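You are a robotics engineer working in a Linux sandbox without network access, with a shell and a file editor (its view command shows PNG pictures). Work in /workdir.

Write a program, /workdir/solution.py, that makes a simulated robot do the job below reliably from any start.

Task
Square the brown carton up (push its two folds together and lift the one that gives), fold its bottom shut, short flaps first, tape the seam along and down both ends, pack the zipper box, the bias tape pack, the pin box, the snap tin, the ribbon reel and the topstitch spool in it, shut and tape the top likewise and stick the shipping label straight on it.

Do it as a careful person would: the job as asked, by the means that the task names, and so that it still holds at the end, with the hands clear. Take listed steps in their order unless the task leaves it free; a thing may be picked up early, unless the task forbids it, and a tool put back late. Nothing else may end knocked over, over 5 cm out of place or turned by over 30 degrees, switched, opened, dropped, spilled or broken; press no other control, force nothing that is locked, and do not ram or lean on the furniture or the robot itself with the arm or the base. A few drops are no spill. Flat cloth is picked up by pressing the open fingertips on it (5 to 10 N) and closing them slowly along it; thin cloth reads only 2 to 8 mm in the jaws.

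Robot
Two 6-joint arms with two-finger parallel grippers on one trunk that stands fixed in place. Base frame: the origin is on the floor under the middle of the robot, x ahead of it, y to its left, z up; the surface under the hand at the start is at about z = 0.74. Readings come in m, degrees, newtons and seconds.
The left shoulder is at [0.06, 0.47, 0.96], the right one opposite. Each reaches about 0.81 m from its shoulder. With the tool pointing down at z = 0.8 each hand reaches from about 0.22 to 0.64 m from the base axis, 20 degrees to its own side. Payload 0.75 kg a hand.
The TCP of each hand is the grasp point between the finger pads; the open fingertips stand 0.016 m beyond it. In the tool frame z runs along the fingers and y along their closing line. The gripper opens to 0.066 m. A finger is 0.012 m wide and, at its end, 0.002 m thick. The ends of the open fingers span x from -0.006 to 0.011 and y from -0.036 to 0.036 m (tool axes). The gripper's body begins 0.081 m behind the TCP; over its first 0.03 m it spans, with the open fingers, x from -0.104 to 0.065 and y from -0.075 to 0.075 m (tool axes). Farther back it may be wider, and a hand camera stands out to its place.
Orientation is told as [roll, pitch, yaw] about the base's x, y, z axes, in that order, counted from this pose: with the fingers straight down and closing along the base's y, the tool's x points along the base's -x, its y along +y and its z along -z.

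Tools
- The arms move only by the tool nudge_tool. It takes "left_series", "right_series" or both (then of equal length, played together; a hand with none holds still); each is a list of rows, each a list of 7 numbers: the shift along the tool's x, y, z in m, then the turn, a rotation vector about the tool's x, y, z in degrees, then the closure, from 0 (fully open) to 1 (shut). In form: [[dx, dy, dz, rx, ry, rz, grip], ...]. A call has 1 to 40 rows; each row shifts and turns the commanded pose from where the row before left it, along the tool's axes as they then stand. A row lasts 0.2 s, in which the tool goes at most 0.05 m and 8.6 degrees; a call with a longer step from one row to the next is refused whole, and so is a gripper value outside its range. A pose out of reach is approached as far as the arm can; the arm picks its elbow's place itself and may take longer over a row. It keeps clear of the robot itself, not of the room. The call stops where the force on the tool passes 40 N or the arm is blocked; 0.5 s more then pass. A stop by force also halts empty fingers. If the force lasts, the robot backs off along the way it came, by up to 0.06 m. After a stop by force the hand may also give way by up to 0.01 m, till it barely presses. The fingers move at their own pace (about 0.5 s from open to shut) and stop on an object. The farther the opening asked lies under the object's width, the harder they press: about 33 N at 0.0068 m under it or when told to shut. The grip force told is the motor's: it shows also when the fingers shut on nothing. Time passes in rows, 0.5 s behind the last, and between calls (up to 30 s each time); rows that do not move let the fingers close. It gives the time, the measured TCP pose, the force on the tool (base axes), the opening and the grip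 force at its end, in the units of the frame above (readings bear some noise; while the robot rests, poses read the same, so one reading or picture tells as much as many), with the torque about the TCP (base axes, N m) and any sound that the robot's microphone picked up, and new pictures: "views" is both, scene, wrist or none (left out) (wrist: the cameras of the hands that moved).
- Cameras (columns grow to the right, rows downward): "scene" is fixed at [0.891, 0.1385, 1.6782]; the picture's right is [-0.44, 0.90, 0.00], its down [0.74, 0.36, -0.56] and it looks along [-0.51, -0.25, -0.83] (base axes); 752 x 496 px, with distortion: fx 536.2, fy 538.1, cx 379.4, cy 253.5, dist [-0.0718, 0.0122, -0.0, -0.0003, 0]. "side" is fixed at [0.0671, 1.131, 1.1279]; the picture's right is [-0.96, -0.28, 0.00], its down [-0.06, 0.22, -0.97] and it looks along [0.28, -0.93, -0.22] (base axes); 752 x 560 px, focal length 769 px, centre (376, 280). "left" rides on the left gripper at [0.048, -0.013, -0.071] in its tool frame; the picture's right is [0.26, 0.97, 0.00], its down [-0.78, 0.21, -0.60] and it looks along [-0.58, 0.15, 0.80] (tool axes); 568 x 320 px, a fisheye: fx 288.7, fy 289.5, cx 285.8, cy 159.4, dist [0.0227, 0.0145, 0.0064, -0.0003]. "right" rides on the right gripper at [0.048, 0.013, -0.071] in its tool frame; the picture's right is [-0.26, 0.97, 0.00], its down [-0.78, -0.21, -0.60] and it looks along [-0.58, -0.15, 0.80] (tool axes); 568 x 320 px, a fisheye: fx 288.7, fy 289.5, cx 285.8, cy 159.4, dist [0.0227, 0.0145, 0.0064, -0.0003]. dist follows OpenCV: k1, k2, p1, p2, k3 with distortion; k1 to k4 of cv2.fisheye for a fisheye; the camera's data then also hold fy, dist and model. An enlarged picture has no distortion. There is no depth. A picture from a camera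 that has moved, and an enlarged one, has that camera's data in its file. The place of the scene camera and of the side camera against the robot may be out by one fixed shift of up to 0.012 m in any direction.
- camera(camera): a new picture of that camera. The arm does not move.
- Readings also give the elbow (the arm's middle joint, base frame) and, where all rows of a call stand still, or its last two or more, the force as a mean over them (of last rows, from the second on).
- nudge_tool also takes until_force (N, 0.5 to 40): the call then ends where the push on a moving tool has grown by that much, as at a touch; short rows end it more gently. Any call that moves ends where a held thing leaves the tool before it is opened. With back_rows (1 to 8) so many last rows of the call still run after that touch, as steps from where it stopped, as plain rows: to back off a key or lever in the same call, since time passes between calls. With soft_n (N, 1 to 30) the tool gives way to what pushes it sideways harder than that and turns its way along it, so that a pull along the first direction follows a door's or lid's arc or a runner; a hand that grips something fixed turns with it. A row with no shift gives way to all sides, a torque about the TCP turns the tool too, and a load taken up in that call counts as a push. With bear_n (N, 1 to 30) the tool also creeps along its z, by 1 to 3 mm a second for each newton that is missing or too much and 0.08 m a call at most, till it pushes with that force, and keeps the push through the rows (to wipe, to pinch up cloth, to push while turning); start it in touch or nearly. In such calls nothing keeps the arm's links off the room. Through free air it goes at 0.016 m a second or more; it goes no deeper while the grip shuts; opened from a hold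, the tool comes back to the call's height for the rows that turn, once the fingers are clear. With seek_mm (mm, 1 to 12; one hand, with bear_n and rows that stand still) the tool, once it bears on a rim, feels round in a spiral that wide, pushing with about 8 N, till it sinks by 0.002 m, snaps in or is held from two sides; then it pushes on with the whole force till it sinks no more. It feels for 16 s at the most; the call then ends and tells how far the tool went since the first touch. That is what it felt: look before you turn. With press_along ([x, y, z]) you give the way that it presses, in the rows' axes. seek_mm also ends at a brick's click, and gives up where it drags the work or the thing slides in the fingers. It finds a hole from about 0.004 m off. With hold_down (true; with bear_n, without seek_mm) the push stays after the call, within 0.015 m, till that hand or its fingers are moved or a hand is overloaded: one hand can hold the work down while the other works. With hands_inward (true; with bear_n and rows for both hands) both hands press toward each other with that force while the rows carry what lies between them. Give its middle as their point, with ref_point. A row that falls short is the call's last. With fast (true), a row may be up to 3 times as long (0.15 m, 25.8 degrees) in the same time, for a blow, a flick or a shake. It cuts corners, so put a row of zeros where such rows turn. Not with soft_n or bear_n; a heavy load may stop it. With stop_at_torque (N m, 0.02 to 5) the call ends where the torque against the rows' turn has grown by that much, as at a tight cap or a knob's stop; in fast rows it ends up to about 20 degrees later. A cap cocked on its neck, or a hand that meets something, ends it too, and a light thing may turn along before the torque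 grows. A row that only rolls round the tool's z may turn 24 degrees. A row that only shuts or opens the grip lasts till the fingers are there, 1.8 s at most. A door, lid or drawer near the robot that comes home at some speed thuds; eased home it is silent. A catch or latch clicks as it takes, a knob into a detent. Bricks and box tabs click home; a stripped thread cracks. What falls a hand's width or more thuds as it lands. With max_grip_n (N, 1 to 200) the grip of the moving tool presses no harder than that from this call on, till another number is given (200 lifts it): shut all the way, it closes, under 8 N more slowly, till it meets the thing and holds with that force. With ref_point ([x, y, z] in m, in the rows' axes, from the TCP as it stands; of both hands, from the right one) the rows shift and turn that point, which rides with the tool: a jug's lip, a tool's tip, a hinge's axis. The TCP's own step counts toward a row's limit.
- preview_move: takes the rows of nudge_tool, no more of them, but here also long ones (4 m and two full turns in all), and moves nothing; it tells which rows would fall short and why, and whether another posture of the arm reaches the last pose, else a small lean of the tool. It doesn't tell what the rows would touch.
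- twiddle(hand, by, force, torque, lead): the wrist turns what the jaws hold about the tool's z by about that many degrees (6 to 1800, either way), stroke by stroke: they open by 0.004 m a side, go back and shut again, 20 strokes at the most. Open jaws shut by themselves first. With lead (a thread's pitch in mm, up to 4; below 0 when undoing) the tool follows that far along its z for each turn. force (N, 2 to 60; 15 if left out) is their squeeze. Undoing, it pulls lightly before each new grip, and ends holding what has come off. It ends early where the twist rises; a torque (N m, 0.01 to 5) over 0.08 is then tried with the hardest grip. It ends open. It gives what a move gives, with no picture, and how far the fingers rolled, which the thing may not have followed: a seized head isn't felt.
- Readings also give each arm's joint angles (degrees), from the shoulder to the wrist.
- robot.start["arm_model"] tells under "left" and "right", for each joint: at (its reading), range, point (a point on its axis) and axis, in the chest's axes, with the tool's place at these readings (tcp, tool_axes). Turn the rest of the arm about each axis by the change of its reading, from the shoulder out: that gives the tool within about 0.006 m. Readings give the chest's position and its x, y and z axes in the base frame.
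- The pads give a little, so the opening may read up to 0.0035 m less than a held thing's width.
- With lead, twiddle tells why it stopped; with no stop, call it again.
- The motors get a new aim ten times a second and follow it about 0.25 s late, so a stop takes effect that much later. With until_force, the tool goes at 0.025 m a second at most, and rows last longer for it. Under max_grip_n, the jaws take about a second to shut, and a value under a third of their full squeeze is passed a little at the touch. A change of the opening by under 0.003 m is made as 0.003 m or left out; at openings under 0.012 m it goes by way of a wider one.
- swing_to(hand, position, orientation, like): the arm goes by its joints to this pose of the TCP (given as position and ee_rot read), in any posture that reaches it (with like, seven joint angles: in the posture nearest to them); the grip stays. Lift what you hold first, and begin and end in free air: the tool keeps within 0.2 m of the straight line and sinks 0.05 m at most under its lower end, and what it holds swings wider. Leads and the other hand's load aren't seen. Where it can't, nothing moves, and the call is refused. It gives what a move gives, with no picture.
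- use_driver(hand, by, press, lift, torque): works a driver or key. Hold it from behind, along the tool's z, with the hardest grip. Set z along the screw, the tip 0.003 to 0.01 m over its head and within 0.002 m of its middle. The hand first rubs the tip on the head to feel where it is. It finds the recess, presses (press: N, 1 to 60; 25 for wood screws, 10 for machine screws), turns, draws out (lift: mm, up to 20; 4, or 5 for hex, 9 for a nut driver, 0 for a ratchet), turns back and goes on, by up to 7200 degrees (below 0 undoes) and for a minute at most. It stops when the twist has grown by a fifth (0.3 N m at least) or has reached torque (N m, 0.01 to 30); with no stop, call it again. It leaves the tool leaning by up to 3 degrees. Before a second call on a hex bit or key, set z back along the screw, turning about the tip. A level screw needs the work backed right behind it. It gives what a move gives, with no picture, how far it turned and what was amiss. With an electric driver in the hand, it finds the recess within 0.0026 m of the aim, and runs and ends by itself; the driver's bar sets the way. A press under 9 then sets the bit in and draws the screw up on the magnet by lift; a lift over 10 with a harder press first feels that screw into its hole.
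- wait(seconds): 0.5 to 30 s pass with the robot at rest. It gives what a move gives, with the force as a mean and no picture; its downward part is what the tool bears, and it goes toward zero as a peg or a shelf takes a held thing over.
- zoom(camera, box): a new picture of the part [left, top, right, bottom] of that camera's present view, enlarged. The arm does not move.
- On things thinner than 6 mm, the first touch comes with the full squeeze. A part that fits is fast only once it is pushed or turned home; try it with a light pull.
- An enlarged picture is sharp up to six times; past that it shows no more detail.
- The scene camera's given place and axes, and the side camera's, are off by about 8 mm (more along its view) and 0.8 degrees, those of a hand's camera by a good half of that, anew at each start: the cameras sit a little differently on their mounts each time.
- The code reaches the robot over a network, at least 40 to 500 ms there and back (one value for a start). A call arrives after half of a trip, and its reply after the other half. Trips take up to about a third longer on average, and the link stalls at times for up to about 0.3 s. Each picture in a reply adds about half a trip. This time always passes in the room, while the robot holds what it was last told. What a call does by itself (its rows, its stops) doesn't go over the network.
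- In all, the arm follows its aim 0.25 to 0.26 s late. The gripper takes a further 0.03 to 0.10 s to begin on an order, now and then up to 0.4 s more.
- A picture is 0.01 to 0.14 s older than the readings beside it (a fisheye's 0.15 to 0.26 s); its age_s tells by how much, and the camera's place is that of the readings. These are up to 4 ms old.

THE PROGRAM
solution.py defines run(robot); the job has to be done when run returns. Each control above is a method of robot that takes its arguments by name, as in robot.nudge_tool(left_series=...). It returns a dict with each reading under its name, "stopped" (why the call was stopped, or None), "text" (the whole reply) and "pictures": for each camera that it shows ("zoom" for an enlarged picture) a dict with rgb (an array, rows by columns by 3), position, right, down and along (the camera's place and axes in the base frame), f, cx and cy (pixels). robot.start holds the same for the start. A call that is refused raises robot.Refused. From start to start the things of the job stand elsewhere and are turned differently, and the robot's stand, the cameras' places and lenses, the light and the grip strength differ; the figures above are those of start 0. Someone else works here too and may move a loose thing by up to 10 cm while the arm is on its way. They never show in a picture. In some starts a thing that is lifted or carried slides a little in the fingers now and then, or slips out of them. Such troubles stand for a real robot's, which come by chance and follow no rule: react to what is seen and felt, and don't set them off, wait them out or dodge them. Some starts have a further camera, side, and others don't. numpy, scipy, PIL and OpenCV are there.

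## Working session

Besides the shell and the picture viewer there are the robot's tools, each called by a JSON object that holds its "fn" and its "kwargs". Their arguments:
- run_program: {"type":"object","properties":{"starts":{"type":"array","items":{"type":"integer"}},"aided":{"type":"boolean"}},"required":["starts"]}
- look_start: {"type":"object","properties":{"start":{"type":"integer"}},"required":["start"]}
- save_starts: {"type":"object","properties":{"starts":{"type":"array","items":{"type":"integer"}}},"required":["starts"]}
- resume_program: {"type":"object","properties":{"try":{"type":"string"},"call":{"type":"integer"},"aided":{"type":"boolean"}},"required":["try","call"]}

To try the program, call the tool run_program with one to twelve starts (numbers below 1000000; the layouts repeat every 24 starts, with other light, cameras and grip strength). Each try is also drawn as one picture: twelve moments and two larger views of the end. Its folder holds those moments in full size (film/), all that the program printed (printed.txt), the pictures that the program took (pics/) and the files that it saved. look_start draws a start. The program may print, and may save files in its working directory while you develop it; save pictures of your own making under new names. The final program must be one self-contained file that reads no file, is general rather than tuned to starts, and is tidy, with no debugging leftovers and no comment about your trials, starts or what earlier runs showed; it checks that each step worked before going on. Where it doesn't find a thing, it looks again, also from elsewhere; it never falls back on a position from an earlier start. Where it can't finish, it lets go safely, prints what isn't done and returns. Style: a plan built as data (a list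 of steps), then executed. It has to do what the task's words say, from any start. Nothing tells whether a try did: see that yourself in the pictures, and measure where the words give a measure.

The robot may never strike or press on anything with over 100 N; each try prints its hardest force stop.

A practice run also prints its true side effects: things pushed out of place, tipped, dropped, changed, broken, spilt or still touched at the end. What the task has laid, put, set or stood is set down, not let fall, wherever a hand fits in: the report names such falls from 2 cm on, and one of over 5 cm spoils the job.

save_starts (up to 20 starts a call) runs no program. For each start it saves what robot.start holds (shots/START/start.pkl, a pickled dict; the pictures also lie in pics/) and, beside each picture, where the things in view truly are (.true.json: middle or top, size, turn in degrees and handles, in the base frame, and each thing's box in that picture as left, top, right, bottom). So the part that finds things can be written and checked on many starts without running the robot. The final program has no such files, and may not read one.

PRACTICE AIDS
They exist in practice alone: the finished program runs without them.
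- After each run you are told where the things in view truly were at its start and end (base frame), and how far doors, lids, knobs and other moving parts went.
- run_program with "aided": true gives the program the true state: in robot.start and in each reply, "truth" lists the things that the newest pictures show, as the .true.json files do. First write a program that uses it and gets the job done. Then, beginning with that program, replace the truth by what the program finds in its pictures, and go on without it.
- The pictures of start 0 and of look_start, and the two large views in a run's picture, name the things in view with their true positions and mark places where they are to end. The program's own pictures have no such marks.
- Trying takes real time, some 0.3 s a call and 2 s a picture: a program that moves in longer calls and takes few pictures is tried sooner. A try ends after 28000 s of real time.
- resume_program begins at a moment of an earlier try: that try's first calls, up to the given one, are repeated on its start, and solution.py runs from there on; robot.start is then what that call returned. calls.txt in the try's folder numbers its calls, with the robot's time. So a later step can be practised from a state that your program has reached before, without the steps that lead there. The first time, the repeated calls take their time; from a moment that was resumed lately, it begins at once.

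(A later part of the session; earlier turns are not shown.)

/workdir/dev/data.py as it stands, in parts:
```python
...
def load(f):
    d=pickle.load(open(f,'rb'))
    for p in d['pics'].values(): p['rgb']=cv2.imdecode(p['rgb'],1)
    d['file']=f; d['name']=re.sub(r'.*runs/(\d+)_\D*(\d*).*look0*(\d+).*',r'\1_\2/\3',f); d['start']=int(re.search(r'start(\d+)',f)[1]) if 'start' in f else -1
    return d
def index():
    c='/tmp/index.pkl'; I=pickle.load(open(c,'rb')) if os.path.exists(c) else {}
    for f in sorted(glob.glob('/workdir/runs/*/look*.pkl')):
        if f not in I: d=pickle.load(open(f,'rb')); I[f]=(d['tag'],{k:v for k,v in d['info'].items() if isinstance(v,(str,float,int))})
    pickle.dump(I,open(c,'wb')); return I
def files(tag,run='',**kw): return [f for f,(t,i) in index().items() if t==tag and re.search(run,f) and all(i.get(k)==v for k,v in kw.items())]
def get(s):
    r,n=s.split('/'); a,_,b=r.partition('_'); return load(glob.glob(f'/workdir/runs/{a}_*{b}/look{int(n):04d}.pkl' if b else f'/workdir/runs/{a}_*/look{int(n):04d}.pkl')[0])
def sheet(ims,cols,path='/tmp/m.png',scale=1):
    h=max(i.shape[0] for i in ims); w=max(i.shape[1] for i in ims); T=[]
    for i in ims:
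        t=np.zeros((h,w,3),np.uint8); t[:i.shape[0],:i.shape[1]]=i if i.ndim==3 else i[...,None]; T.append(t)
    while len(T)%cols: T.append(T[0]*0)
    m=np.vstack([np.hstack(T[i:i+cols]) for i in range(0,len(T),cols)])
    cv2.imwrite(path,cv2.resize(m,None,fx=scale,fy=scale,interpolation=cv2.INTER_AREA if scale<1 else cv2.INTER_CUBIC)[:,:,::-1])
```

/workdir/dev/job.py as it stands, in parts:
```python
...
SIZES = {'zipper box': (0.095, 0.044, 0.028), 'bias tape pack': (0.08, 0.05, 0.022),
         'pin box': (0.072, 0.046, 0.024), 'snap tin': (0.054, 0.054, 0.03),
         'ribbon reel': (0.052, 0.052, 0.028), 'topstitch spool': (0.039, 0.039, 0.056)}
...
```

```bash
cd /workdir; cat dev/harness.py dev/data.py dev/vt.py dev/t_finger2.py dev/loader.py dev/dry.py dev/pk.py dev/L
```

```text
"""dev loader: truth eyes that also record the pictures, per-step pickles"""
import sys,os,pickle,traceback,cv2
sys.path.insert(0,'/workdir/dev')
from dbg import *
import dbg, job
from job import *
class Cheat:
    def __init__(s,rig): s.rig=rig; s.dry=type(rig.robot).__name__=='Fake'
    def look(s,tag,P,size=.3,cams=SIDES,side=False,**info):
        b=s.rig
        if s.dry: return
        pics={}; T={}
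        for c in cams:
            pics[c]=b.call('camera',camera=c)['pictures'][c]; T.update(b.Tnow)
        for c in ('scene','side')[:1+side] if P is not None else ():
            if c in b.fixed:
                try: pics[c]=b.snap(P,size,c,say=False)['pictures']['zoom']; T.update(b.Tnow)
                except b.robot.Refused: pass
        b.Tnow=T
        pics={c:dict(p,rgb=cv2.imencode('.png',p['rgb'])[1]) for c,p in pics.items()}
        pickle.dump(dict(tag=tag,pics=pics,T=T,Tall=b.T,info=info,arms={h:dict(p=a.p,R=a.R,q=a.q,width=a.width,way=a.way,force=a.force) for h,a in b.arms.items()}),open(f'look{b.n:04d}.pkl','wb'))
    def note(s,t):
        if not s.dry: print('     ',t)
    def gather(s): s.look('survey',None)
    def layout(s):
        b=s.rig
        if not s.dry: b.snap(vec(.48,-.58,.77),.2,say=False); b.snap(vec(.62,.15,.8),.2,say=False)
        else: b.T.setdefault('red tape gun',dict(centre=GUNS(b.T),yaw=10))
        spots=[Frame((x,y,TABLE),0) for x,y in ((.36,.53),(.36,.61),(.36,.69),(.45,.53),(.45,.61),(.45,.69))]
        return {n:s.frame(n) for n in SIZES},s.frame('brown carton'),s.label(None,False),s.gun(None,False),spots
    def frame(s,n): t=s.rig.T[n]; return Frame(vec(*t['centre'][:2],TABLE),t['yaw'])
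    def item(s,name,guess,side):
        if s.dry: return guess
        s.look('item',guess.origin,.12,(side,),name=name,hand=side,guess=(guess.origin,guess.yaw))
        if name not in s.rig.Tnow: print('   not seen',name); return None
        f=s.frame(name); t=s.rig.T[name]; print('   item',name,f_(np.array(t['centre'])*1000),'off',f_((f.origin-guess.origin)*1000),'yaw',t['yaw'],'tilt',t['tilt'])
        return f
    def spot(s,name):
        s.look('spot',None,name=name); return s.frame(name) if name in s.rig.Tnow else None
    def flat(s,old,shear):
        if s.dry: return getattr(s.rig.job,'dry_flat',old),shear
        s.look('flat',old(.08,0,.03),.33,guess=(old.origin,old.yaw)); b=s.rig; b.say()
        return s.frame('brown carton'),next((b.Tnow[k]['now'] for k in('brown carton left wall','brown carton right wall') if k in b.Tnow),180-b.Tnow['brown carton back wall']['now'] if 'brown carton back wall' in b.Tnow else shear)
    def carton(s,old,rim,state):
        if s.dry: return old
        s.look('carton',old.origin+Z*rim*.7,.25,SIDES if state!='packing' else ('right',),side=state in('taped','labelled'),state=state,rim=rim,guess=(old.origin,old.yaw)); b=s.rig; b.say(); t=b.T['brown carton']; C=rot(Z*t['yaw'])
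        f=Frame(np.array(t['centre'])*vec(1,1,0)+C@vec(0,.044 if state=='lying' else .087 if t['centre'][2]>.85 else -.087,TABLE),t['yaw'])
        print('   carton',state,f_(f.origin*1000),f.yaw,' '.join(n[:3]+'('+f_(f.local(np.array(t['centre']))*1000)+' t%d)'%t['tilt'] for n,t in b.Tnow.items() if n in (*SIZES,'shipping label') and np.abs(f.local(np.array(t['centre']))).max()<.12))
        if state=='lying' and t['tilt']>20: raise Setback('not lying')
        if f.gap(old)>.08: raise Setback('carton lost')
        return f
    def gun(s,old,look=True):
        if look: s.look('gun',old.origin,.2,('right',))
        t=s.rig.T['red tape gun']
        if not s.dry: print('   gun',t['centre'],t['yaw'],t['tilt'])
        return Frame(vec(*t['centre'][:2],.769),t['yaw'])
    def label(s,old,look=True):
        if look: s.look('label',old.origin,.15,('left',))
        t=s.rig.T['shipping label']; return Frame(t['centre'],t['yaw']+90)
    def roller(s,guess):
        if s.dry: return guess
        s.look('roller',s.rig.right.p+s.rig.right.R@guess*.5,.25); return gun_in_tool(s.rig,GUN_TO_TOOL)[1]
    def peek(s,tag,*cams):
        if s.dry: return
        b=s.rig; j=b.job; r=b.right
        s.look('peek',j.carton(0,0,j.rim*.7) if j.rim else j.flat(.05,0,.05),.25,cams,what=tag)
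        if r.weight:
            L=lambda v:f_((j.carton.local(r.p+r.R@v)-Z*(j.rim+.004))*1000)
            print(f'   [{b.n}] {tag}: read',L(j.roller),'true',L(gun_in_tool(b,GUN_TO_TOOL,False)[1]) if 'red tape gun' in b.Tnow else '?')
        else: b.rep('left',tag,None,TIP); b.rep('right','',None,TIP); b.say()
def GUNS(T):
    l=T['shipping label']['centre']; return [.456+(l[0]-.62),-.546+(l[1]-.21)*.67,.769]
def drive(robot,*a,**k):
    if type(robot).__name__=='Fake': return drive_(robot,*a,**k)
    out=sys.stdout; sys.stdout=open('log.txt','w',buffering=1)
    try: drive_(robot,*a,**k)
    finally: sys.stdout.close(); sys.stdout=out
    L=open('log.txt').read().split('\n'); print([l for l in L if l.startswith('==')][-1]); print(L[-2][:200])
def drive_(robot,steps,state=None,setup=None,eyes=Cheat):
    if state and state.endswith('.pkl'):
        d=pickle.load(open('/workdir/runs/'+state,'rb')); b=DRig.__new__(DRig); b.__dict__.update(d['rig']); b.robot=robot
        if type(robot).__name__=='Fake': robot.adopt(b)
        elif 'left_position' in robot.start: b.note(robot.start)
        j=Job(b,eyes(b)); j.__dict__.update(d['job'])
    else:
        b=dbg.begin(robot,state); j=Job(b,eyes(b))
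    b.job=j
    if setup: setup(j)
    for k,(name,*args) in enumerate(steps):
        print(f'== {name} {args} call {b.n} t={getattr(b,"reply",{}).get("t",0):.0f}')
        if j.eyes.dry: scene(j,name)
        if j.eyes.dry: j.holds=lambda *a:True
        for attempt in range(3):
            try: getattr(j,name)(*args); break
            except Exception as e:
                if isinstance(e,Setback) and name in('pack','clear_table') and attempt<2: print('   SETBACK',e); continue
                traceback.print_exc(limit=-3,file=sys.stdout); return
        if not j.eyes.dry:
            pickle.dump(dict(rig={k:v for k,v in b.__dict__.items() if k not in('robot','reply','job')},job={k:v for k,v in j.__dict__.items() if k not in('rig','eyes','left','right')}),open(f's{b.n}.pkl','wb'))
    print('== end call',b.n)
def scene(j,name):
    geom.OBST.clear(); geom.PAY.clear(); f=j.carton
    if name in('tape_seam','return_gun'): geom.PAY['right']=(geom.GUN-GUN_GRIP)@GUN_TO_TOOL
    if j.label is not None:
        obst(feeder=(j.label(.026,0,-.0375),(.06,.059,.037),j.label.R))
        if name not in('take_gun','tape_seam','return_gun'): obst(roll=(j.gun(.0365,.0095,0),(.04,.04,.029)),handle=(j.gun(-.09,-.017,0),(.06,.011,.018),j.gun.R))
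    if name=='line_up':
        places=[Frame((x,y,TABLE),yaw) for x in (.46,.475,.49,.505) for y in np.arange(-.23,-.04,.01) for yaw in (-90,-97,-104,-111)]
        g=max(places,key=lambda p:min(j.room_at(p),.025)-.02*p.gap(j.flat)-.00003*abs(p.yaw-j.flat.yaw)); print('   goal',g.origin,g.yaw,'room %.3f'%j.room_at(g),'from',j.flat.origin,j.flat.yaw,'%.3f'%j.room_at(j.flat))
        o=j.eyes.flat; n=[0]
        def flat(old,sh):
            n[0]+=1; return (old if n[0]==1 else g),sh
        j.eyes.flat=flat
    if name=='square_up':
        o=j.lift_fold
        def lf(h): o(h); j.shear=77
        j.lift_fold=lf
    if name=='stand_up': obst(**{f'f{s}':(BENCH(0,s*.087,.227),(.12,.002,.0415),BENCH.R) for s in(1,-1)})
    if j.rim is None: return
    h=j.rim/2
    if name in('pack','crease_short_flaps','fold_short_flaps'):
        obst(**{f'w{s}':(f(0,s*.087,h),(.12,.002,h),f.R) for s in(1,-1)})
    elif name!='turn_over': obst(box=(f(0,0,h),(.124,.089,h),f.R))
    if name=='pack': obst(**{f'e{s}':(f(s*.122,0,.092),(.002,.083,.092),f.R) for s in(1,-1)})
    if name in('pack','crease_short_flaps','fold_short_flaps'):
        a=-49 if j.rim<.15 else 0
        obst(**{f'f{s}':(j.flap_point(True,s,a,.0415),(.12,.002,.0415),f.R@rot(X*s*a)) for s in(1,-1)})
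"""index of saved looks"""
import glob,pickle,cv2,numpy as np,os,re
def load(f):
    d=pickle.load(open(f,'rb'))
    for p in d['pics'].values(): p['rgb']=cv2.imdecode(p['rgb'],1)
    d['file']=f; d['name']=re.sub(r'.*runs/(\d+)_\D*(\d*).*look0*(\d+).*',r'\1_\2/\3',f); d['start']=int(re.search(r'start(\d+)',f)[1]) if 'start' in f else -1
    return d
def index():
    c='/tmp/index.pkl'; I=pickle.load(open(c,'rb')) if os.path.exists(c) else {}
    for f in sorted(glob.glob('/workdir/runs/*/look*.pkl')):
        if f not in I: d=pickle.load(open(f,'rb')); I[f]=(d['tag'],{k:v for k,v in d['info'].items() if isinstance(v,(str,float,int))})
    pickle.dump(I,open(c,'wb')); return I
def files(tag,run='',**kw): return [f for f,(t,i) in index().items() if t==tag and re.search(run,f) and all(i.get(k)==v for k,v in kw.items())]
def get(s):
    r,n=s.split('/'); a,_,b=r.partition('_'); return load(glob.glob(f'/workdir/runs/{a}_*{b}/look{int(n):04d}.pkl' if b else f'/workdir/runs/{a}_*/look{int(n):04d}.pkl')[0])
def sheet(ims,cols,path='/tmp/m.png',scale=1):
    h=max(i.shape[0] for i in ims); w=max(i.shape[1] for i in ims); T=[]
    for i in ims:
        t=np.zeros((h,w,3),np.uint8); t[:i.shape[0],:i.shape[1]]=i if i.ndim==3 else i[...,None]; T.append(t)
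    while len(T)%cols: T.append(T[0]*0)
    m=np.vstack([np.hstack(T[i:i+cols]) for i in range(0,len(T),cols)])
    cv2.imwrite(path,cv2.resize(m,None,fx=scale,fy=scale,interpolation=cv2.INTER_AREA if scale<1 else cv2.INTER_CUBIC)[:,:,::-1])
"""vision test helpers"""
from sight import *
from data import *
from job import SIZES
COL=dict(zip(SIZES,('blue','green','yellow','red','purple','orange')))
def truth_carton(T):
    t=T['brown carton']; g=lambda n,d:T.get('brown carton '+n,{}).get('now',d)
    sh=g('left wall',g('right wall',180-g('back wall',178)))
    roll=90 if t['tilt']<45 else 0 if t['centre'][2]>.85 else 180
    R=rot(Z*t['yaw'])@rot(X*roll); mid=np.array(t['centre'])+R@(vec(0,.002,0)+.085*vec(cosd(sh),sind(sh),0))
    W=('front','right','back','left')
    return mid,R,sh,[g(w+' bottom flap',0) for w in W],[g(w+' top flap',0) for w in W]
def draw(fit,k,scale=1):
    c=fit.contours(3)[k]; im=cv2.resize(fit.pictures[k].data['rgb'],None,fx=scale,fy=scale,interpolation=cv2.INTER_CUBIC)
    ed=cv2.resize(np.uint8(fit.pictures[k].clear>.5),None,fx=scale,fy=scale); im[cv2.morphologyEx(ed,cv2.MORPH_GRADIENT,np.ones((2,2)))>0]=(0,80,255)
    for p,s in zip(c.pixels,c.support()): cv2.circle(im,tuple(np.int32(((p+.5)*scale-.5)*16)),16,(0,255,0) if s>.25 else (255,0,255),-1,8,4)
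    return im
from t_finger import *
def ring(xa,xb,t,z): return np.array([(xb,t,z),(xa,t,z),(xa,0,z),(xb,0,z)])
def shape(v,L=.035):
    xa,xb,sa,sb,sy,t,z,y=v
    lo,up=ring(xa-sa*L,xb+sb*L,t+sy*L,-L),ring(xa,xb,t,0)
    m=lambda r:(r*(1,-1,1))[::-1]
    return [Solid(lo,up,'dark'),Solid(m(lo),m(up),'dark')],[(vec(0,y,z),np.eye(3)),(vec(0,-y,z),np.eye(3))]
v=vec(-.006,.006,.08,.2,.45,.002,.016,.033); sc=vec(.001,.001,.05,.05,.08,.001,.001,.0003)
for it in range(5):
    so,po=shape(v); Fs=[Fit([P],so,lambda n:po,[],[],(.3,.003)).settle(28) for s,P in PP]
    N=np.array([F.unpack(F.state)[1][0] for F in Fs]); print(np.round(v,4),'q %.3f'%np.mean([F.quality()[0] for F in Fs]),np.round(N[:,3:].mean(0)*1000,1),np.round((N[1::2,4].mean()-N[::2,4].mean())*500,1),np.round(N[:,3:].std(0)*1000,1))
    H=np.eye(8)*3; g=np.zeros(8)
    for F in Fs:
        c=F.contours(6)[0]; nud=F.unpack(F.state)[1][0]; k=(c.strengths*np.exp(-c.offsets**2/30)).argmax(1); i=np.arange(len(k)); d=c.offsets[i,k]; w=(c.strengths[i,k]>.3)/(1+d**2/4)*(c.local[:,2]>-.0349)*.2
        A=[]
        for e in np.eye(8)*sc*.1:
            s2,p2=shape(v+e); loc=c.local.copy()
            for j in range(len(loc)):
                S=so[c.owner[j]]; ways=S.ends-S.starts; u=((loc[j]-S.starts)*ways).sum(1)/(ways**2).sum(1); m=np.linalg.norm(S.starts+ways*u[:,None]-loc[j],axis=1).argmin(); S2=s2[c.owner[j]]; loc[j]=S2.starts[m]+(S2.ends-S2.starts)[m]*u[m]
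            A.append(((c.picture.project(placed(p2,c.owner,loc),nud)-c.pixels)*c.across).sum(1)*10)
        A=np.array(A).T; B=np.array([c.shifts(nud+e*F.scale*.01,po)*100 for e in np.eye(6)]).T
        M=np.c_[A,B]; HH=M.T@(M*w[:,None]); gg=M.T@(w*d); HH[8:,8:]+=np.eye(6); gg[8:]-=F.state
        K=HH[:8,8:]@np.linalg.inv(HH[8:,8:]); H+=HH[:8,:8]-K@HH[8:,:8]; g+=gg[:8]-K@gg[8:]
    v=v+sc*np.linalg.solve(H,g)
sheet([draw(F,0) for F in Fs[:6]],3)
import sys
sys.path.insert(0,'/workdir/dev')
from harness import *
def run(robot): drive(robot,PLAN)
"""dry run: python3 dev/dry.py START  (ideal arms, no contacts but a crude table)"""
import sys,json,pickle,importlib.util,os
sys.path.insert(0,'/workdir/dev')
from core import *
import lib,dbg,geom
from scipy.spatial import cKDTree
class Fake:
    class Refused(Exception): pass
    def __init__(s,k):
        s.start=pickle.load(open(f'/workdir/shots/{k}/start.pkl','rb')); T={}
        for c in ('left','right','side','scene'):
            f=f'/workdir/shots/{k}/pics/000_{c}.true.json'
            if os.path.exists(f): T.update({t['name']:t for t in json.load(open(f))['things']})
        s.start['truth']=list(T.values()); s.A={h:Arm(h) for h in SIDES}; s.t=0; s.minq5=99
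        for a in s.A.values(): a.read(s.start); a.rebase()
    def adopt(s,b):
        import copy; s.A=copy.deepcopy(b.arms)
    def reply(s):
        r=dict(s.start,text='',stopped=None,t=s.t)
        for h,a in s.A.items():
            r[h+'_position']=a.p; r[h+'_ee_rot']=lib.R2rpy(a.R); r[h+'_joint angles']=np.insert(a.q,2,0); r[h+'_width']=max(.02*(a.grip>.9),.066*(1-a.grip))
        return r
    def nudge_tool(s,**k):
        n=max(len(k.get(h+'_series',[])) for h in SIDES); worst={}; s.n=getattr(s,'n',0)+1
        for i in range(n):
            for h,a in s.A.items():
                if h+'_series' not in k: continue
                row=k[h+'_series'][i]
                assert np.linalg.norm(row[:3])<=.05 and np.linalg.norm(row[3:6])<=8.6
                a.aim=(a.aim[0]+a.aim[1]@row[:3],a.aim[1]@rot(row[3:6])); a.grip=row[6]
                qc=a.joints(*a.aim,a.q)
                if qc is None: continue
                lo=qc+a.lag(a.q,np.ones(6)); hi=qc+a.lag(a.q,-np.ones(6)); q=np.clip(a.q,lo,hi)
                if np.abs(q-a.q).max()>32: print('   DRY: fast joints',h,np.round(a.q),np.round(q))
                a.q=q; a.p,a.R=a.chain(q)[:2]
            C={h:geom.cloud(a,a.q,.066*(1-a.grip)) for h,a in s.A.items()}
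            for h in SIDES:
                if h+'_series' not in k: continue
                for part,P in C[h].items():
                    for name,box in {**geom.BASE,**geom.OBST}.items():
                        d=geom.sdf(P,*box).min()-geom.RAD.get(part,0); key=f'{h[0]}.{part}/{name}'
                        if d<(-1 if name[:3] in('box','tab') and part in('tip','finger','pay') else 0 if part in('tip','finger') else .005): worst[key]=min(worst.get(key,(9,)),(d,i))
            d=cKDTree(np.vstack(list(C['left'].values()))).query(np.vstack(list(C['right'].values())))[0].min()
            if d<.02: worst['hands']=min(worst.get('hands',(9,)),(d,i))
        if worst:
            import traceback; ln=[f.lineno for f in traceback.extract_stack() if f.filename.endswith(('solution.py','job.py'))]
            print('   near',ln[-2:],' '.join(f'{k}={d*1000:.0f}@{i}/{n}' for k,(d,i) in worst.items()))
        s.t+=.2*n+.7
        return s.reply()
    def wait(s,seconds): s.t+=seconds; return s.reply()
    def camera(s,camera): return dict(pictures=s.start['pictures'],truth=s.start['truth'])
    def zoom(s,camera,box): return dict(pictures={'zoom':s.start['pictures'][camera]},truth=s.start['truth'])
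if __name__=='__main__':
    f=Fake(int(sys.argv[1])); dbg.Dbg.save=lambda s,n:None; dbg.Dbg.say=lambda s:None
    oc=Arm.solve; seen=set()
    def command(a,*x):
        r=oc(a,*x)
        if a.short>.001:
            import traceback; ln=tuple(f.lineno for f in traceback.extract_stack() if f.filename.endswith('job.py'))
            if (ln,a.short//.008) not in seen: seen.add((ln,a.short//.008)); print('   short',ln,a.side,'%.0f'%(a.short*1000))
        return r
    Arm.solve=command
    ob=dbg.begin
    def begin(robot,name=None,**k):
        if name: st=robot.start; robot.start={}; b=ob(robot,name,**k); robot.start=st; robot.adopt(b); return b
        return ob(robot,name,**k)
    dbg.begin=begin
    if len(sys.argv)<3: dbg.Dbg.rep=lambda *a,**k:None
    os.chdir('/tmp'); sp=importlib.util.spec_from_file_location('sol','/workdir/solution.py'); m=importlib.util.module_from_spec(sp); sp.loader.exec_module(m); m.run(f); print('dry ok, t=%.0f'%f.t)
"""python3 dev/pk.py COLS WIDTH run/lookN[:cams] ..."""
import sys,pickle,cv2,glob,numpy as np
cols,w=int(sys.argv[1]),int(sys.argv[2]); ims=[]
for a in sys.argv[3:]:
    a,_,cams=a.partition(':'); r,n=a.split('/'); d=pickle.load(open(glob.glob(f'/workdir/runs/{r}*/look{int(n):04d}.pkl')[0],'rb'))
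    for c,p in d['pics'].items():
        if cams and c not in cams.split(','): continue
        im=cv2.imdecode(p['rgb'],1)[:,:,::-1]; h=int(w*.6); s=min(w/im.shape[1],h/im.shape[0]); im=cv2.resize(im,None,fx=s,fy=s,interpolation=cv2.INTER_AREA)
        t=np.zeros((h,w,3),np.uint8); t[:im.shape[0],:im.shape[1]]=im[:h,:w]; cv2.putText(t,f'{n} {c}',(4,14),0,.45,(0,255,255),1); ims.append(t)
while len(ims)%cols: ims.append(ims[0]*0)
cv2.imwrite('/tmp/m.png',np.vstack([np.hstack(ims[i:i+cols]) for i in range(0,len(ims),cols)]))
#!/bin/bash
# dev/L RUN [from] [to]
cat /workdir/runs/$1*/log.txt | sed -n "/== ${2:-}/,/== ${3:-zzz}/p" | sed 's/gun([^)]*)//; s/(the readings are.*//' | cut -c1-${W:-140}
```

```bash
cd /workdir; cat dev/t_finger.py; cat dev/dbg.py; cd dev; python3 -c "
from data import *
import collections
I=index()
print(collections.Counter((t,i.get('state',i.get('what',''))[:12].split(' ')[0]) for t,i in I.values()))
print(collections.Counter(f.split('/')[3] for f in I))
"; python3 pk.py 3 500 073_start20/3:left,right 073_start20/6:left,right 073_start20/9:left,right 2>&1 | tail -1; ls ../runs/073_start20/ | tr '\n' ' '
```

```text
from vt import *
def toolpic(p,s):
    g=-1 if s=='left' else 1; al=unit([-.5755,-.153*g,.803]); r=unit([-.2565*g,.9665,0])
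    return Picture(dict(p,position=vec(.0482,.0127*g,-.0712),along=al,right=r,down=np.cross(al,r)))
PP=[(s,toolpic(pickle.load(open(f'../shots/{k}/start.pkl','rb'))['pictures'][s],s)) for k in range(24) for s in SIDES]
def run(sx,sy,w=.012,t=.002,L=.04,z=.016):
    f=Solid(oblong(w+2*sx*L,t+sy*L,-L,(t+sy*L)/2),oblong(w,t,0,t/2),'dark')
    poses=[(vec(0,.033,z),np.eye(3)),(vec(0,-.033,z),rot(Z*180))]
    return [Fit([P],[f,f],lambda n:poses,[],[],(.3,.003)).settle(28) for s,P in PP]
if __name__=='__main__':
  for sx,sy in ((.2,.47),(.25,.47),(.3,.47),(.25,.35),(.25,.6)):
    Fs=run(sx,sy); N=np.array([F.unpack(F.state)[1][0] for F in Fs]); q=np.array([F.quality()[0] for F in Fs])
    print(sx,sy,'q %.3f'%q.mean(),[ (np.round(N[i::2,:3].mean(0),2),np.round(N[i::2,3:].mean(0)*1000,1)) for i in(0,1)],np.round(N[:,3:].std(0)*1000,1))
    if (sx,sy)==(.25,.47): sheet([draw(F,0) for F in Fs[:6]],3)
import os,pickle,time
from core import *
import lib
from lib import project,truth
np.set_printoptions(precision=3,suppress=True,linewidth=160)
f_=lambda v:','.join('%d'%round(x) for x in v)
Arm.weight=0.; Arm.weight_at=np.zeros(3)
class Dbg:
    n=0; quiet=False
    def call(s,name,**a):
        s.n+=1; r=getattr(s.robot,name)(**a)
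        if name not in('camera','zoom'):
            for ln in r['text'].split('\n'):
                if not any(ln.startswith(k) for k in ('t:','left_','right_','chest','stops so','stopped')) and 'joints allow' not in ln and ln.strip(): print('   NOTE',s.n,ln[:200])
            if r['stopped']: print('   STOP',s.n,r['stopped'][:160])
        if 'truth' in r and r['truth']: s.T={**getattr(s,'T',{}),**truth(r)}; s.Tnow=truth(r)
        return r
    def rep(s,h,tag='',want=None,pt=(0,0,0),q=False):
        a=s.arms[h]; g=want or a.goal; pt=np.array(pt)
        print(f"[{s.n}]{tag} {h[0]} p={f_((a.p+a.R@pt)*1000)} e={f_((a.p+a.R@pt-g[0]-g[1]@pt)*1000)} r={f_(rotvec(a.R@g[1].T))} F={f_(a.force)} w={a.width*1000:.0f}"+(f" q={f_(a.q)}" if q else ''))
    def snap(s,P,size=.25,cam='scene',say=True):
        pic=s.fixed[cam]; u,v=project(pic,P)[0]; k=size*pic['f']/np.linalg.norm(np.array(P)-pic['position']); H,W=pic['rgb'].shape[:2]
        r=s.call('zoom',camera=cam,box=[float(x) for x in (max(0,u-k),max(0,v-k*.66),min(W,u+k),min(H,v+k*.66))])
        if say: s.say()
        return r
    def say(s):
        T=getattr(s,'Tnow',{}); out=[]
        for n,t in sorted(T.items()):
            if 'now' in t and 'back wall' not in n: out.append(''.join(w[0] for w in n.split()[2:4])+'=%d'%t['now'])
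        o=lambda n:(f"{n.split()[-1]}({f_(np.array(T[n]['centre'])*1000)} yaw {T[n].get('yaw')} tilt {T[n].get('tilt')}) " if n in T else '')
        print(f'   [{s.n}] T',o('brown carton')+o('red tape gun'),' '.join(out))
    def save(s,name):
        pickle.dump({k:v for k,v in s.__dict__.items() if k not in('robot','reply')},open(f'/workdir/dev/st/{name}.pkl','wb')); print('SAVED',name,'at call',s.n)
class DRig(Dbg,Rig): pass
def begin(robot,name=None,cls=DRig):
    if name:
        b=cls.__new__(cls); b.__dict__.update(pickle.load(open(f'/workdir/dev/st/{name}.pkl','rb'))); b.robot=robot
        if 'left_position' in robot.start: b.note(robot.start)
    else:
        b=cls(robot); b.fixed={k:v for k,v in robot.start['pictures'].items() if k in('scene','side')}; b.T=b.Tnow=truth(robot.start)
    return b
def at(P,R,pt,grip=None): return (np.array(P,float)-R@np.array(pt),R,grip)
from scipy.optimize import least_squares
def gun_true(b,guess):
    t=b.T['red tape gun']; c=np.array(t['centre']); h=np.array(t['handles'][0])
    def res(x):
        G=rot(x)@guess; hz=np.hypot(G[0,0],G[1,0])
        return np.r_[(G@vec(-.093,-.017,0)-(h-c))*1000,np.degrees(np.arccos(np.clip(G[2,2],-1,1)))-t['tilt'],wrap(np.degrees(np.arctan2(G[1,0],G[0,0]))-t['yaw'])*hz*(hz>.3)]
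    s=least_squares(res,np.zeros(3)); return c,rot(s.x)@guess
def gun_in_tool(b,guess,say=True):
    r=b.right; c,G=gun_true(b,r.R@guess); Gt=r.R.T@G; ro=r.R.T@(c+G@vec(.141,-.05,0)-r.p)
    if say: print('      gun: roller',f_((c+G@vec(.141,-.05,0))*1000),'in tool',f_(ro*1000),'turn',f_(rotvec(Gt@np.diag([1.,-1,-1]))),'w',f_(G[:,2]*100),'phi %.0f'%np.degrees(np.arctan2(-G[2,1],-G[2,0])))
    return Gt,ro

import geom
def obst(**boxes):
    """obst(name=(centre,half[,R]) or None)"""
    for k,v in boxes.items():
        if v is None: geom.OBST.pop(k,None)
        else: geom.OBST[k]=(np.array(v[0],float),v[2] if len(v)>2 else np.eye(3),np.array(v[1],float))
Counter({('item', ''): 161, ('flat', ''): 161, ('peek', 'dab'): 79, ('survey', ''): 63, ('peek', 'lifted'): 23, ('peek', 'far'): 20, ('peek', 'pinched'): 18, ('peek', 'shut'): 18, ('carton', 'open'): 16, ('peek', 'floor'): 15, ('gun', ''): 15, ('peek', 'flaps'): 9, ('carton', 'short'): 9, ('carton', 'creased'): 9, ('carton', 'both'): 9, ('carton', 'held'): 9, ('peek', 'over'): 9, ('peek', 'pinch'): 8, ('peek', 'ledge'): 7, ('roller', ''): 6, ('peek', 'half'): 6, ('peek', 'end'): 6, ('carton', 'taped'): 6, ('peek', 'landed'): 6, ('carton', 'packing'): 5, ('peek', 'before'): 4, ('peek', 'in'): 4, ('carton', 'spread'): 3, ('peek', 'inside'): 3, ('carton', 'lying'): 3, ('peek', 'hover'): 3, ('peek', 'down'): 2, ('spot', ''): 2, ('peek', 'lying'): 1})
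Counter({'073_start20': 90, '072_start10': 69, '070_start23': 56, '072_start16': 52, '073_start13': 50, '072_start4': 49, '071_start0': 45, '073_start6': 40, '070_start10': 36, '073_start16': 27, '073_start2': 25, '070_start4': 19, '070_start0': 18, '072_start0': 17, '073_start9': 17, '066_start16': 16, '066_start4': 16, '070_start16': 16, '066_start9': 14, '072_start6': 12, '066_start23': 11, '070_start6': 9, '069_start16': 7, '067_start16': 4, '068_start16': 3})
calls.txt film film.png log.txt look0003.pkl look0006.pkl look0009.pkl look0016.pkl look0023.pkl look0027.pkl look0041.pkl look0055.pkl look0066.pkl look0070.pkl look0077.pkl look0084.pkl look0091.pkl look0098.pkl look0105.pkl look0119.pkl look0126.pkl look0129.pkl look0137.pkl look0142.pkl look0145.pkl look0154.pkl look0162.pkl look0168.pkl look0175.pkl look0181.pkl look0187.pkl look0196.pkl look0203.pkl look0206.pkl look0211.pkl look0219.pkl look0223.pkl look0227.pkl look0232.pkl look0237.pkl look0242.pkl look0244.pkl look0250.pkl look0254.pkl look0258.pkl look0260.pkl look0265.pkl look0270.pkl look0275.pkl look0280.pkl look0292.pkl look0297.pkl look0302.pkl look0305.pkl look0307.pkl look0316.pkl look0321.pkl look0323.pkl look0329.pkl look0339.pkl look0349.pkl look0363.pkl look0369.pkl look0383.pkl look0395.pkl look0400.pkl look0408.pkl look0422.pkl look0431.pkl look0443.pkl look0448.pkl look0462.pkl look0474.pkl look0478.pkl look0492.pkl look0504.pkl look0509.pkl look0516.pkl look0519.pkl look0526.pkl look0533.pkl look0540.pkl look0545.pkl look0552.pkl look0555.pkl look0562.pkl look0566.pkl look0573.pkl look0581.pkl look0588.pkl look0595.pkl look0602.pkl look0609.pkl look0616.pkl pics printed.txt s11.pkl s137.pkl s150.pkl s158.pkl s177.pkl s203.pkl s216.pkl s283.pkl s292.pkl s325.pkl s364.pkl s395.pkl s443.pkl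 s474.pkl s504.pkl s66.pkl s98.pkl solution.py 
```

View /tmp/m.png

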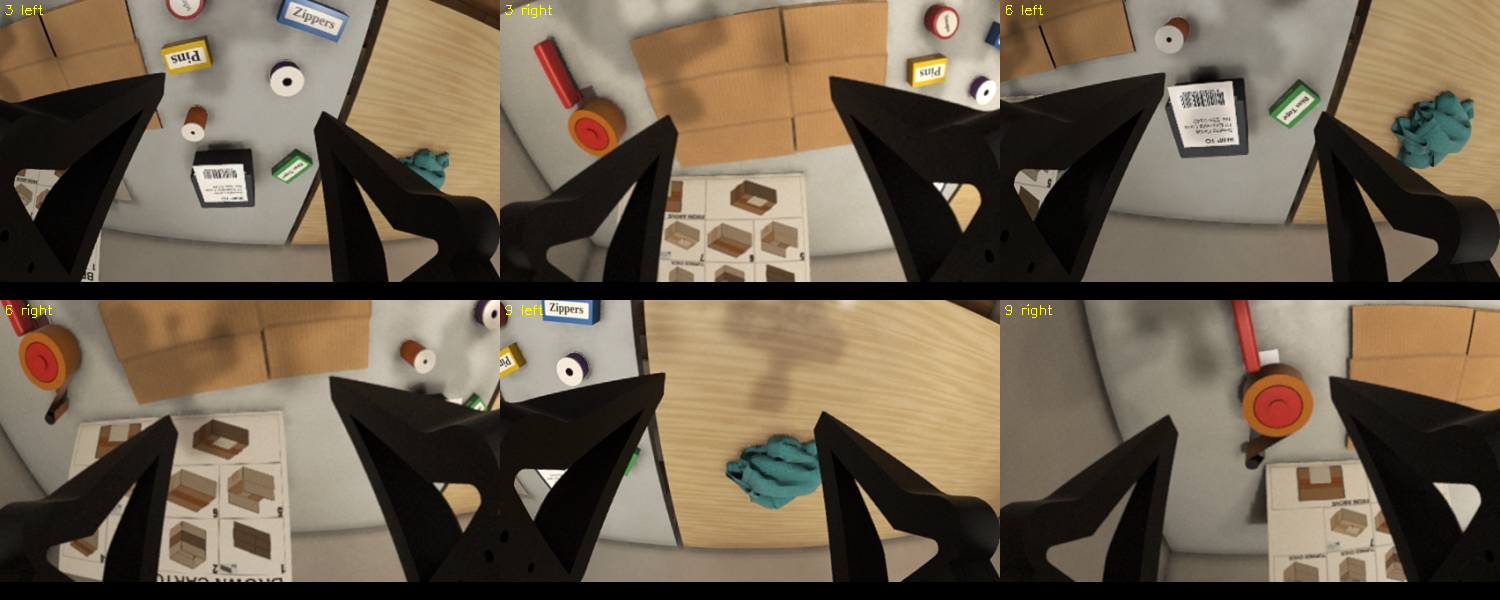

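```bash
cd /workdir/dev; python3 -c "
from vt import *
ims=[]
for n in SIZES:
    fs=files('item',name=n); print(n,len(fs))
    for f in (fs[0],fs[len(fs)//2],fs[-1]):
        d=load(f); ims.append(d['pics'][d['info']['hand']]['rgb'])
    print(d['T'].get(n))
sheet(ims,3,scale=.8)
print(d['Tall']['red tape gun']); print(d['Tall']['shipping label']); print(list(d['Tall']))
"
```

```text
zipper box 17
{'name': 'zipper box', 'centre': [0.346, 0.177, 0.754], 'size': [0.095, 0.044, 0.028], 'yaw': 9.0, 'tilt': 0, 'foot_top_z': [0.74, 0.768]}
bias tape pack 26
{'name': 'bias tape pack', 'centre': [0.425, -0.002, 0.751], 'size': [0.08, 0.05, 0.022], 'yaw': 94.0, 'tilt': 0, 'foot_top_z': [0.74, 0.762]}
pin box 32
{'name': 'pin box', 'centre': [0.3, -0.043, 0.752], 'size': [0.072, 0.046, 0.024], 'yaw': 5.0, 'tilt': 0, 'foot_top_z': [0.74, 0.764]}
snap tin 14
{'name': 'snap tin', 'centre': [0.337, 0.068, 0.755], 'size': [0.054, 0.054, 0.03], 'yaw': -127.0, 'tilt': 0, 'foot_top_z': [0.74, 0.77]}
ribbon reel 46
{'name': 'ribbon reel', 'centre': [0.312, 0.075, 0.754], 'size': [0.054, 0.051, 0.028], 'yaw': 93.0, 'tilt': 0, 'foot_top_z': [0.74, 0.768]}
topstitch spool 26
{'name': 'topstitch spool', 'centre': [0.364, 0.025, 0.768], 'size': [0.04, 0.038, 0.056], 'yaw': -103.0, 'tilt': 0, 'foot_top_z': [0.74, 0.796]}
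{'name': 'red tape gun', 'centre': [0.456, -0.646, 0.769], 'size': [0.307, 0.125, 0.058], 'yaw': 10.0, 'tilt': 0, 'foot_top_z': [0.74, 0.798], 'handles': [[0.367, -0.679, 0.769]]}
{'name': 'shipping label', 'centre': [0.552, 0.083, 0.815], 'size': [0.092, 0.114, 0.0], 'yaw': -91.0, 'tilt': 0, 'foot_top_z': [0.814, 0.816]}
['brown carton', 'zipper box', 'brown carton inside', 'bias tape pack', 'pin box', 'snap tin', 'ribbon reel', 'topstitch spool', 'shipping label', 'brown carton front bottom flap', 'brown carton back bottom flap', 'brown carton left bottom flap', 'brown carton back wall', 'brown carton left wall', 'label feeder', 'brown carton front top flap', 'brown carton left top flap', 'brown carton right bottom flap', 'red tape gun', 'brown carton back top flap', 'teal t-shirt']
```

View /tmp/m.png

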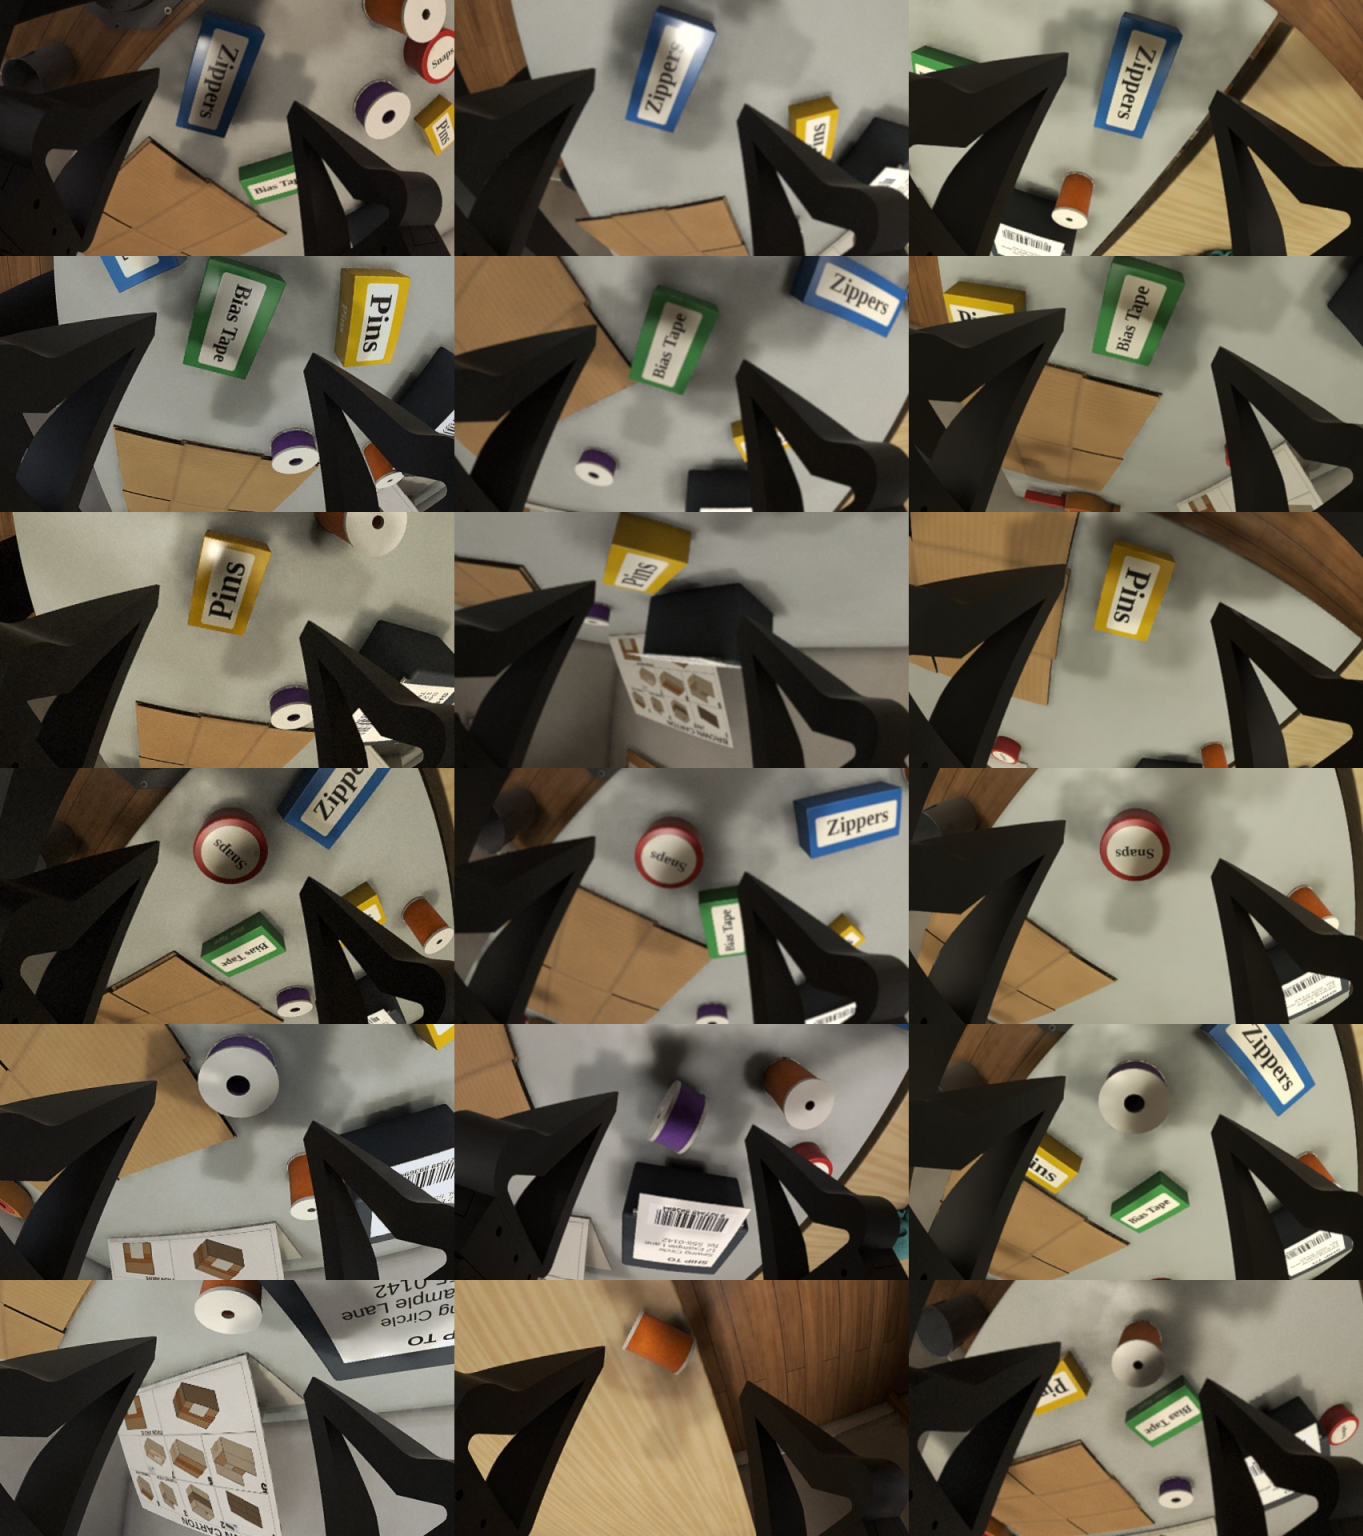

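```bash
cd /workdir/dev; python3 -c "
from vt import *
ims=[]
fs=files('gun')
for f in (fs[0],fs[5],fs[-1]):
    d=load(f); p=d['pics']['right']['rgb']; ims.append(cv2.resize(p[:260,130:440],None,fx=1.6,fy=1.6,interpolation=cv2.INTER_CUBIC))
for f in files('survey','073')[1:9:3]:
    d=load(f); p=d['pics']['left']['rgb']; ims.append(cv2.resize(p[:260,130:440],None,fx=1.6,fy=1.6,interpolation=cv2.INTER_CUBIC)); print(d['Tall'].get('label feeder'),d['Tall'].get('shipping label'))
sheet(ims,3)
"
```

```text
{'name': 'label feeder', 'centre': [0.648, 0.16, 0.777], 'size': [0.12, 0.118, 0.075], 'yaw': -90.0, 'tilt': 0, 'foot_top_z': [0.74, 0.815]} {'name': 'shipping label', 'centre': [0.622, 0.16, 0.815], 'size': [0.092, 0.114, 0.0], 'yaw': -90.0, 'tilt': 0, 'foot_top_z': [0.814, 0.816]}
None {'name': 'shipping label', 'centre': [0.622, 0.16, 0.815], 'size': [0.092, 0.114, 0.0], 'yaw': -90.0, 'tilt': 0, 'foot_top_z': [0.814, 0.816]}
{'name': 'label feeder', 'centre': [0.613, 0.105, 0.777], 'size': [0.12, 0.118, 0.075], 'yaw': -90.0, 'tilt': 0, 'foot_top_z': [0.74, 0.815]} {'name': 'shipping label', 'centre': [0.587, 0.105, 0.815], 'size': [0.092, 0.114, 0.0], 'yaw': -90.0, 'tilt': 0, 'foot_top_z': [0.814, 0.816]}
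```

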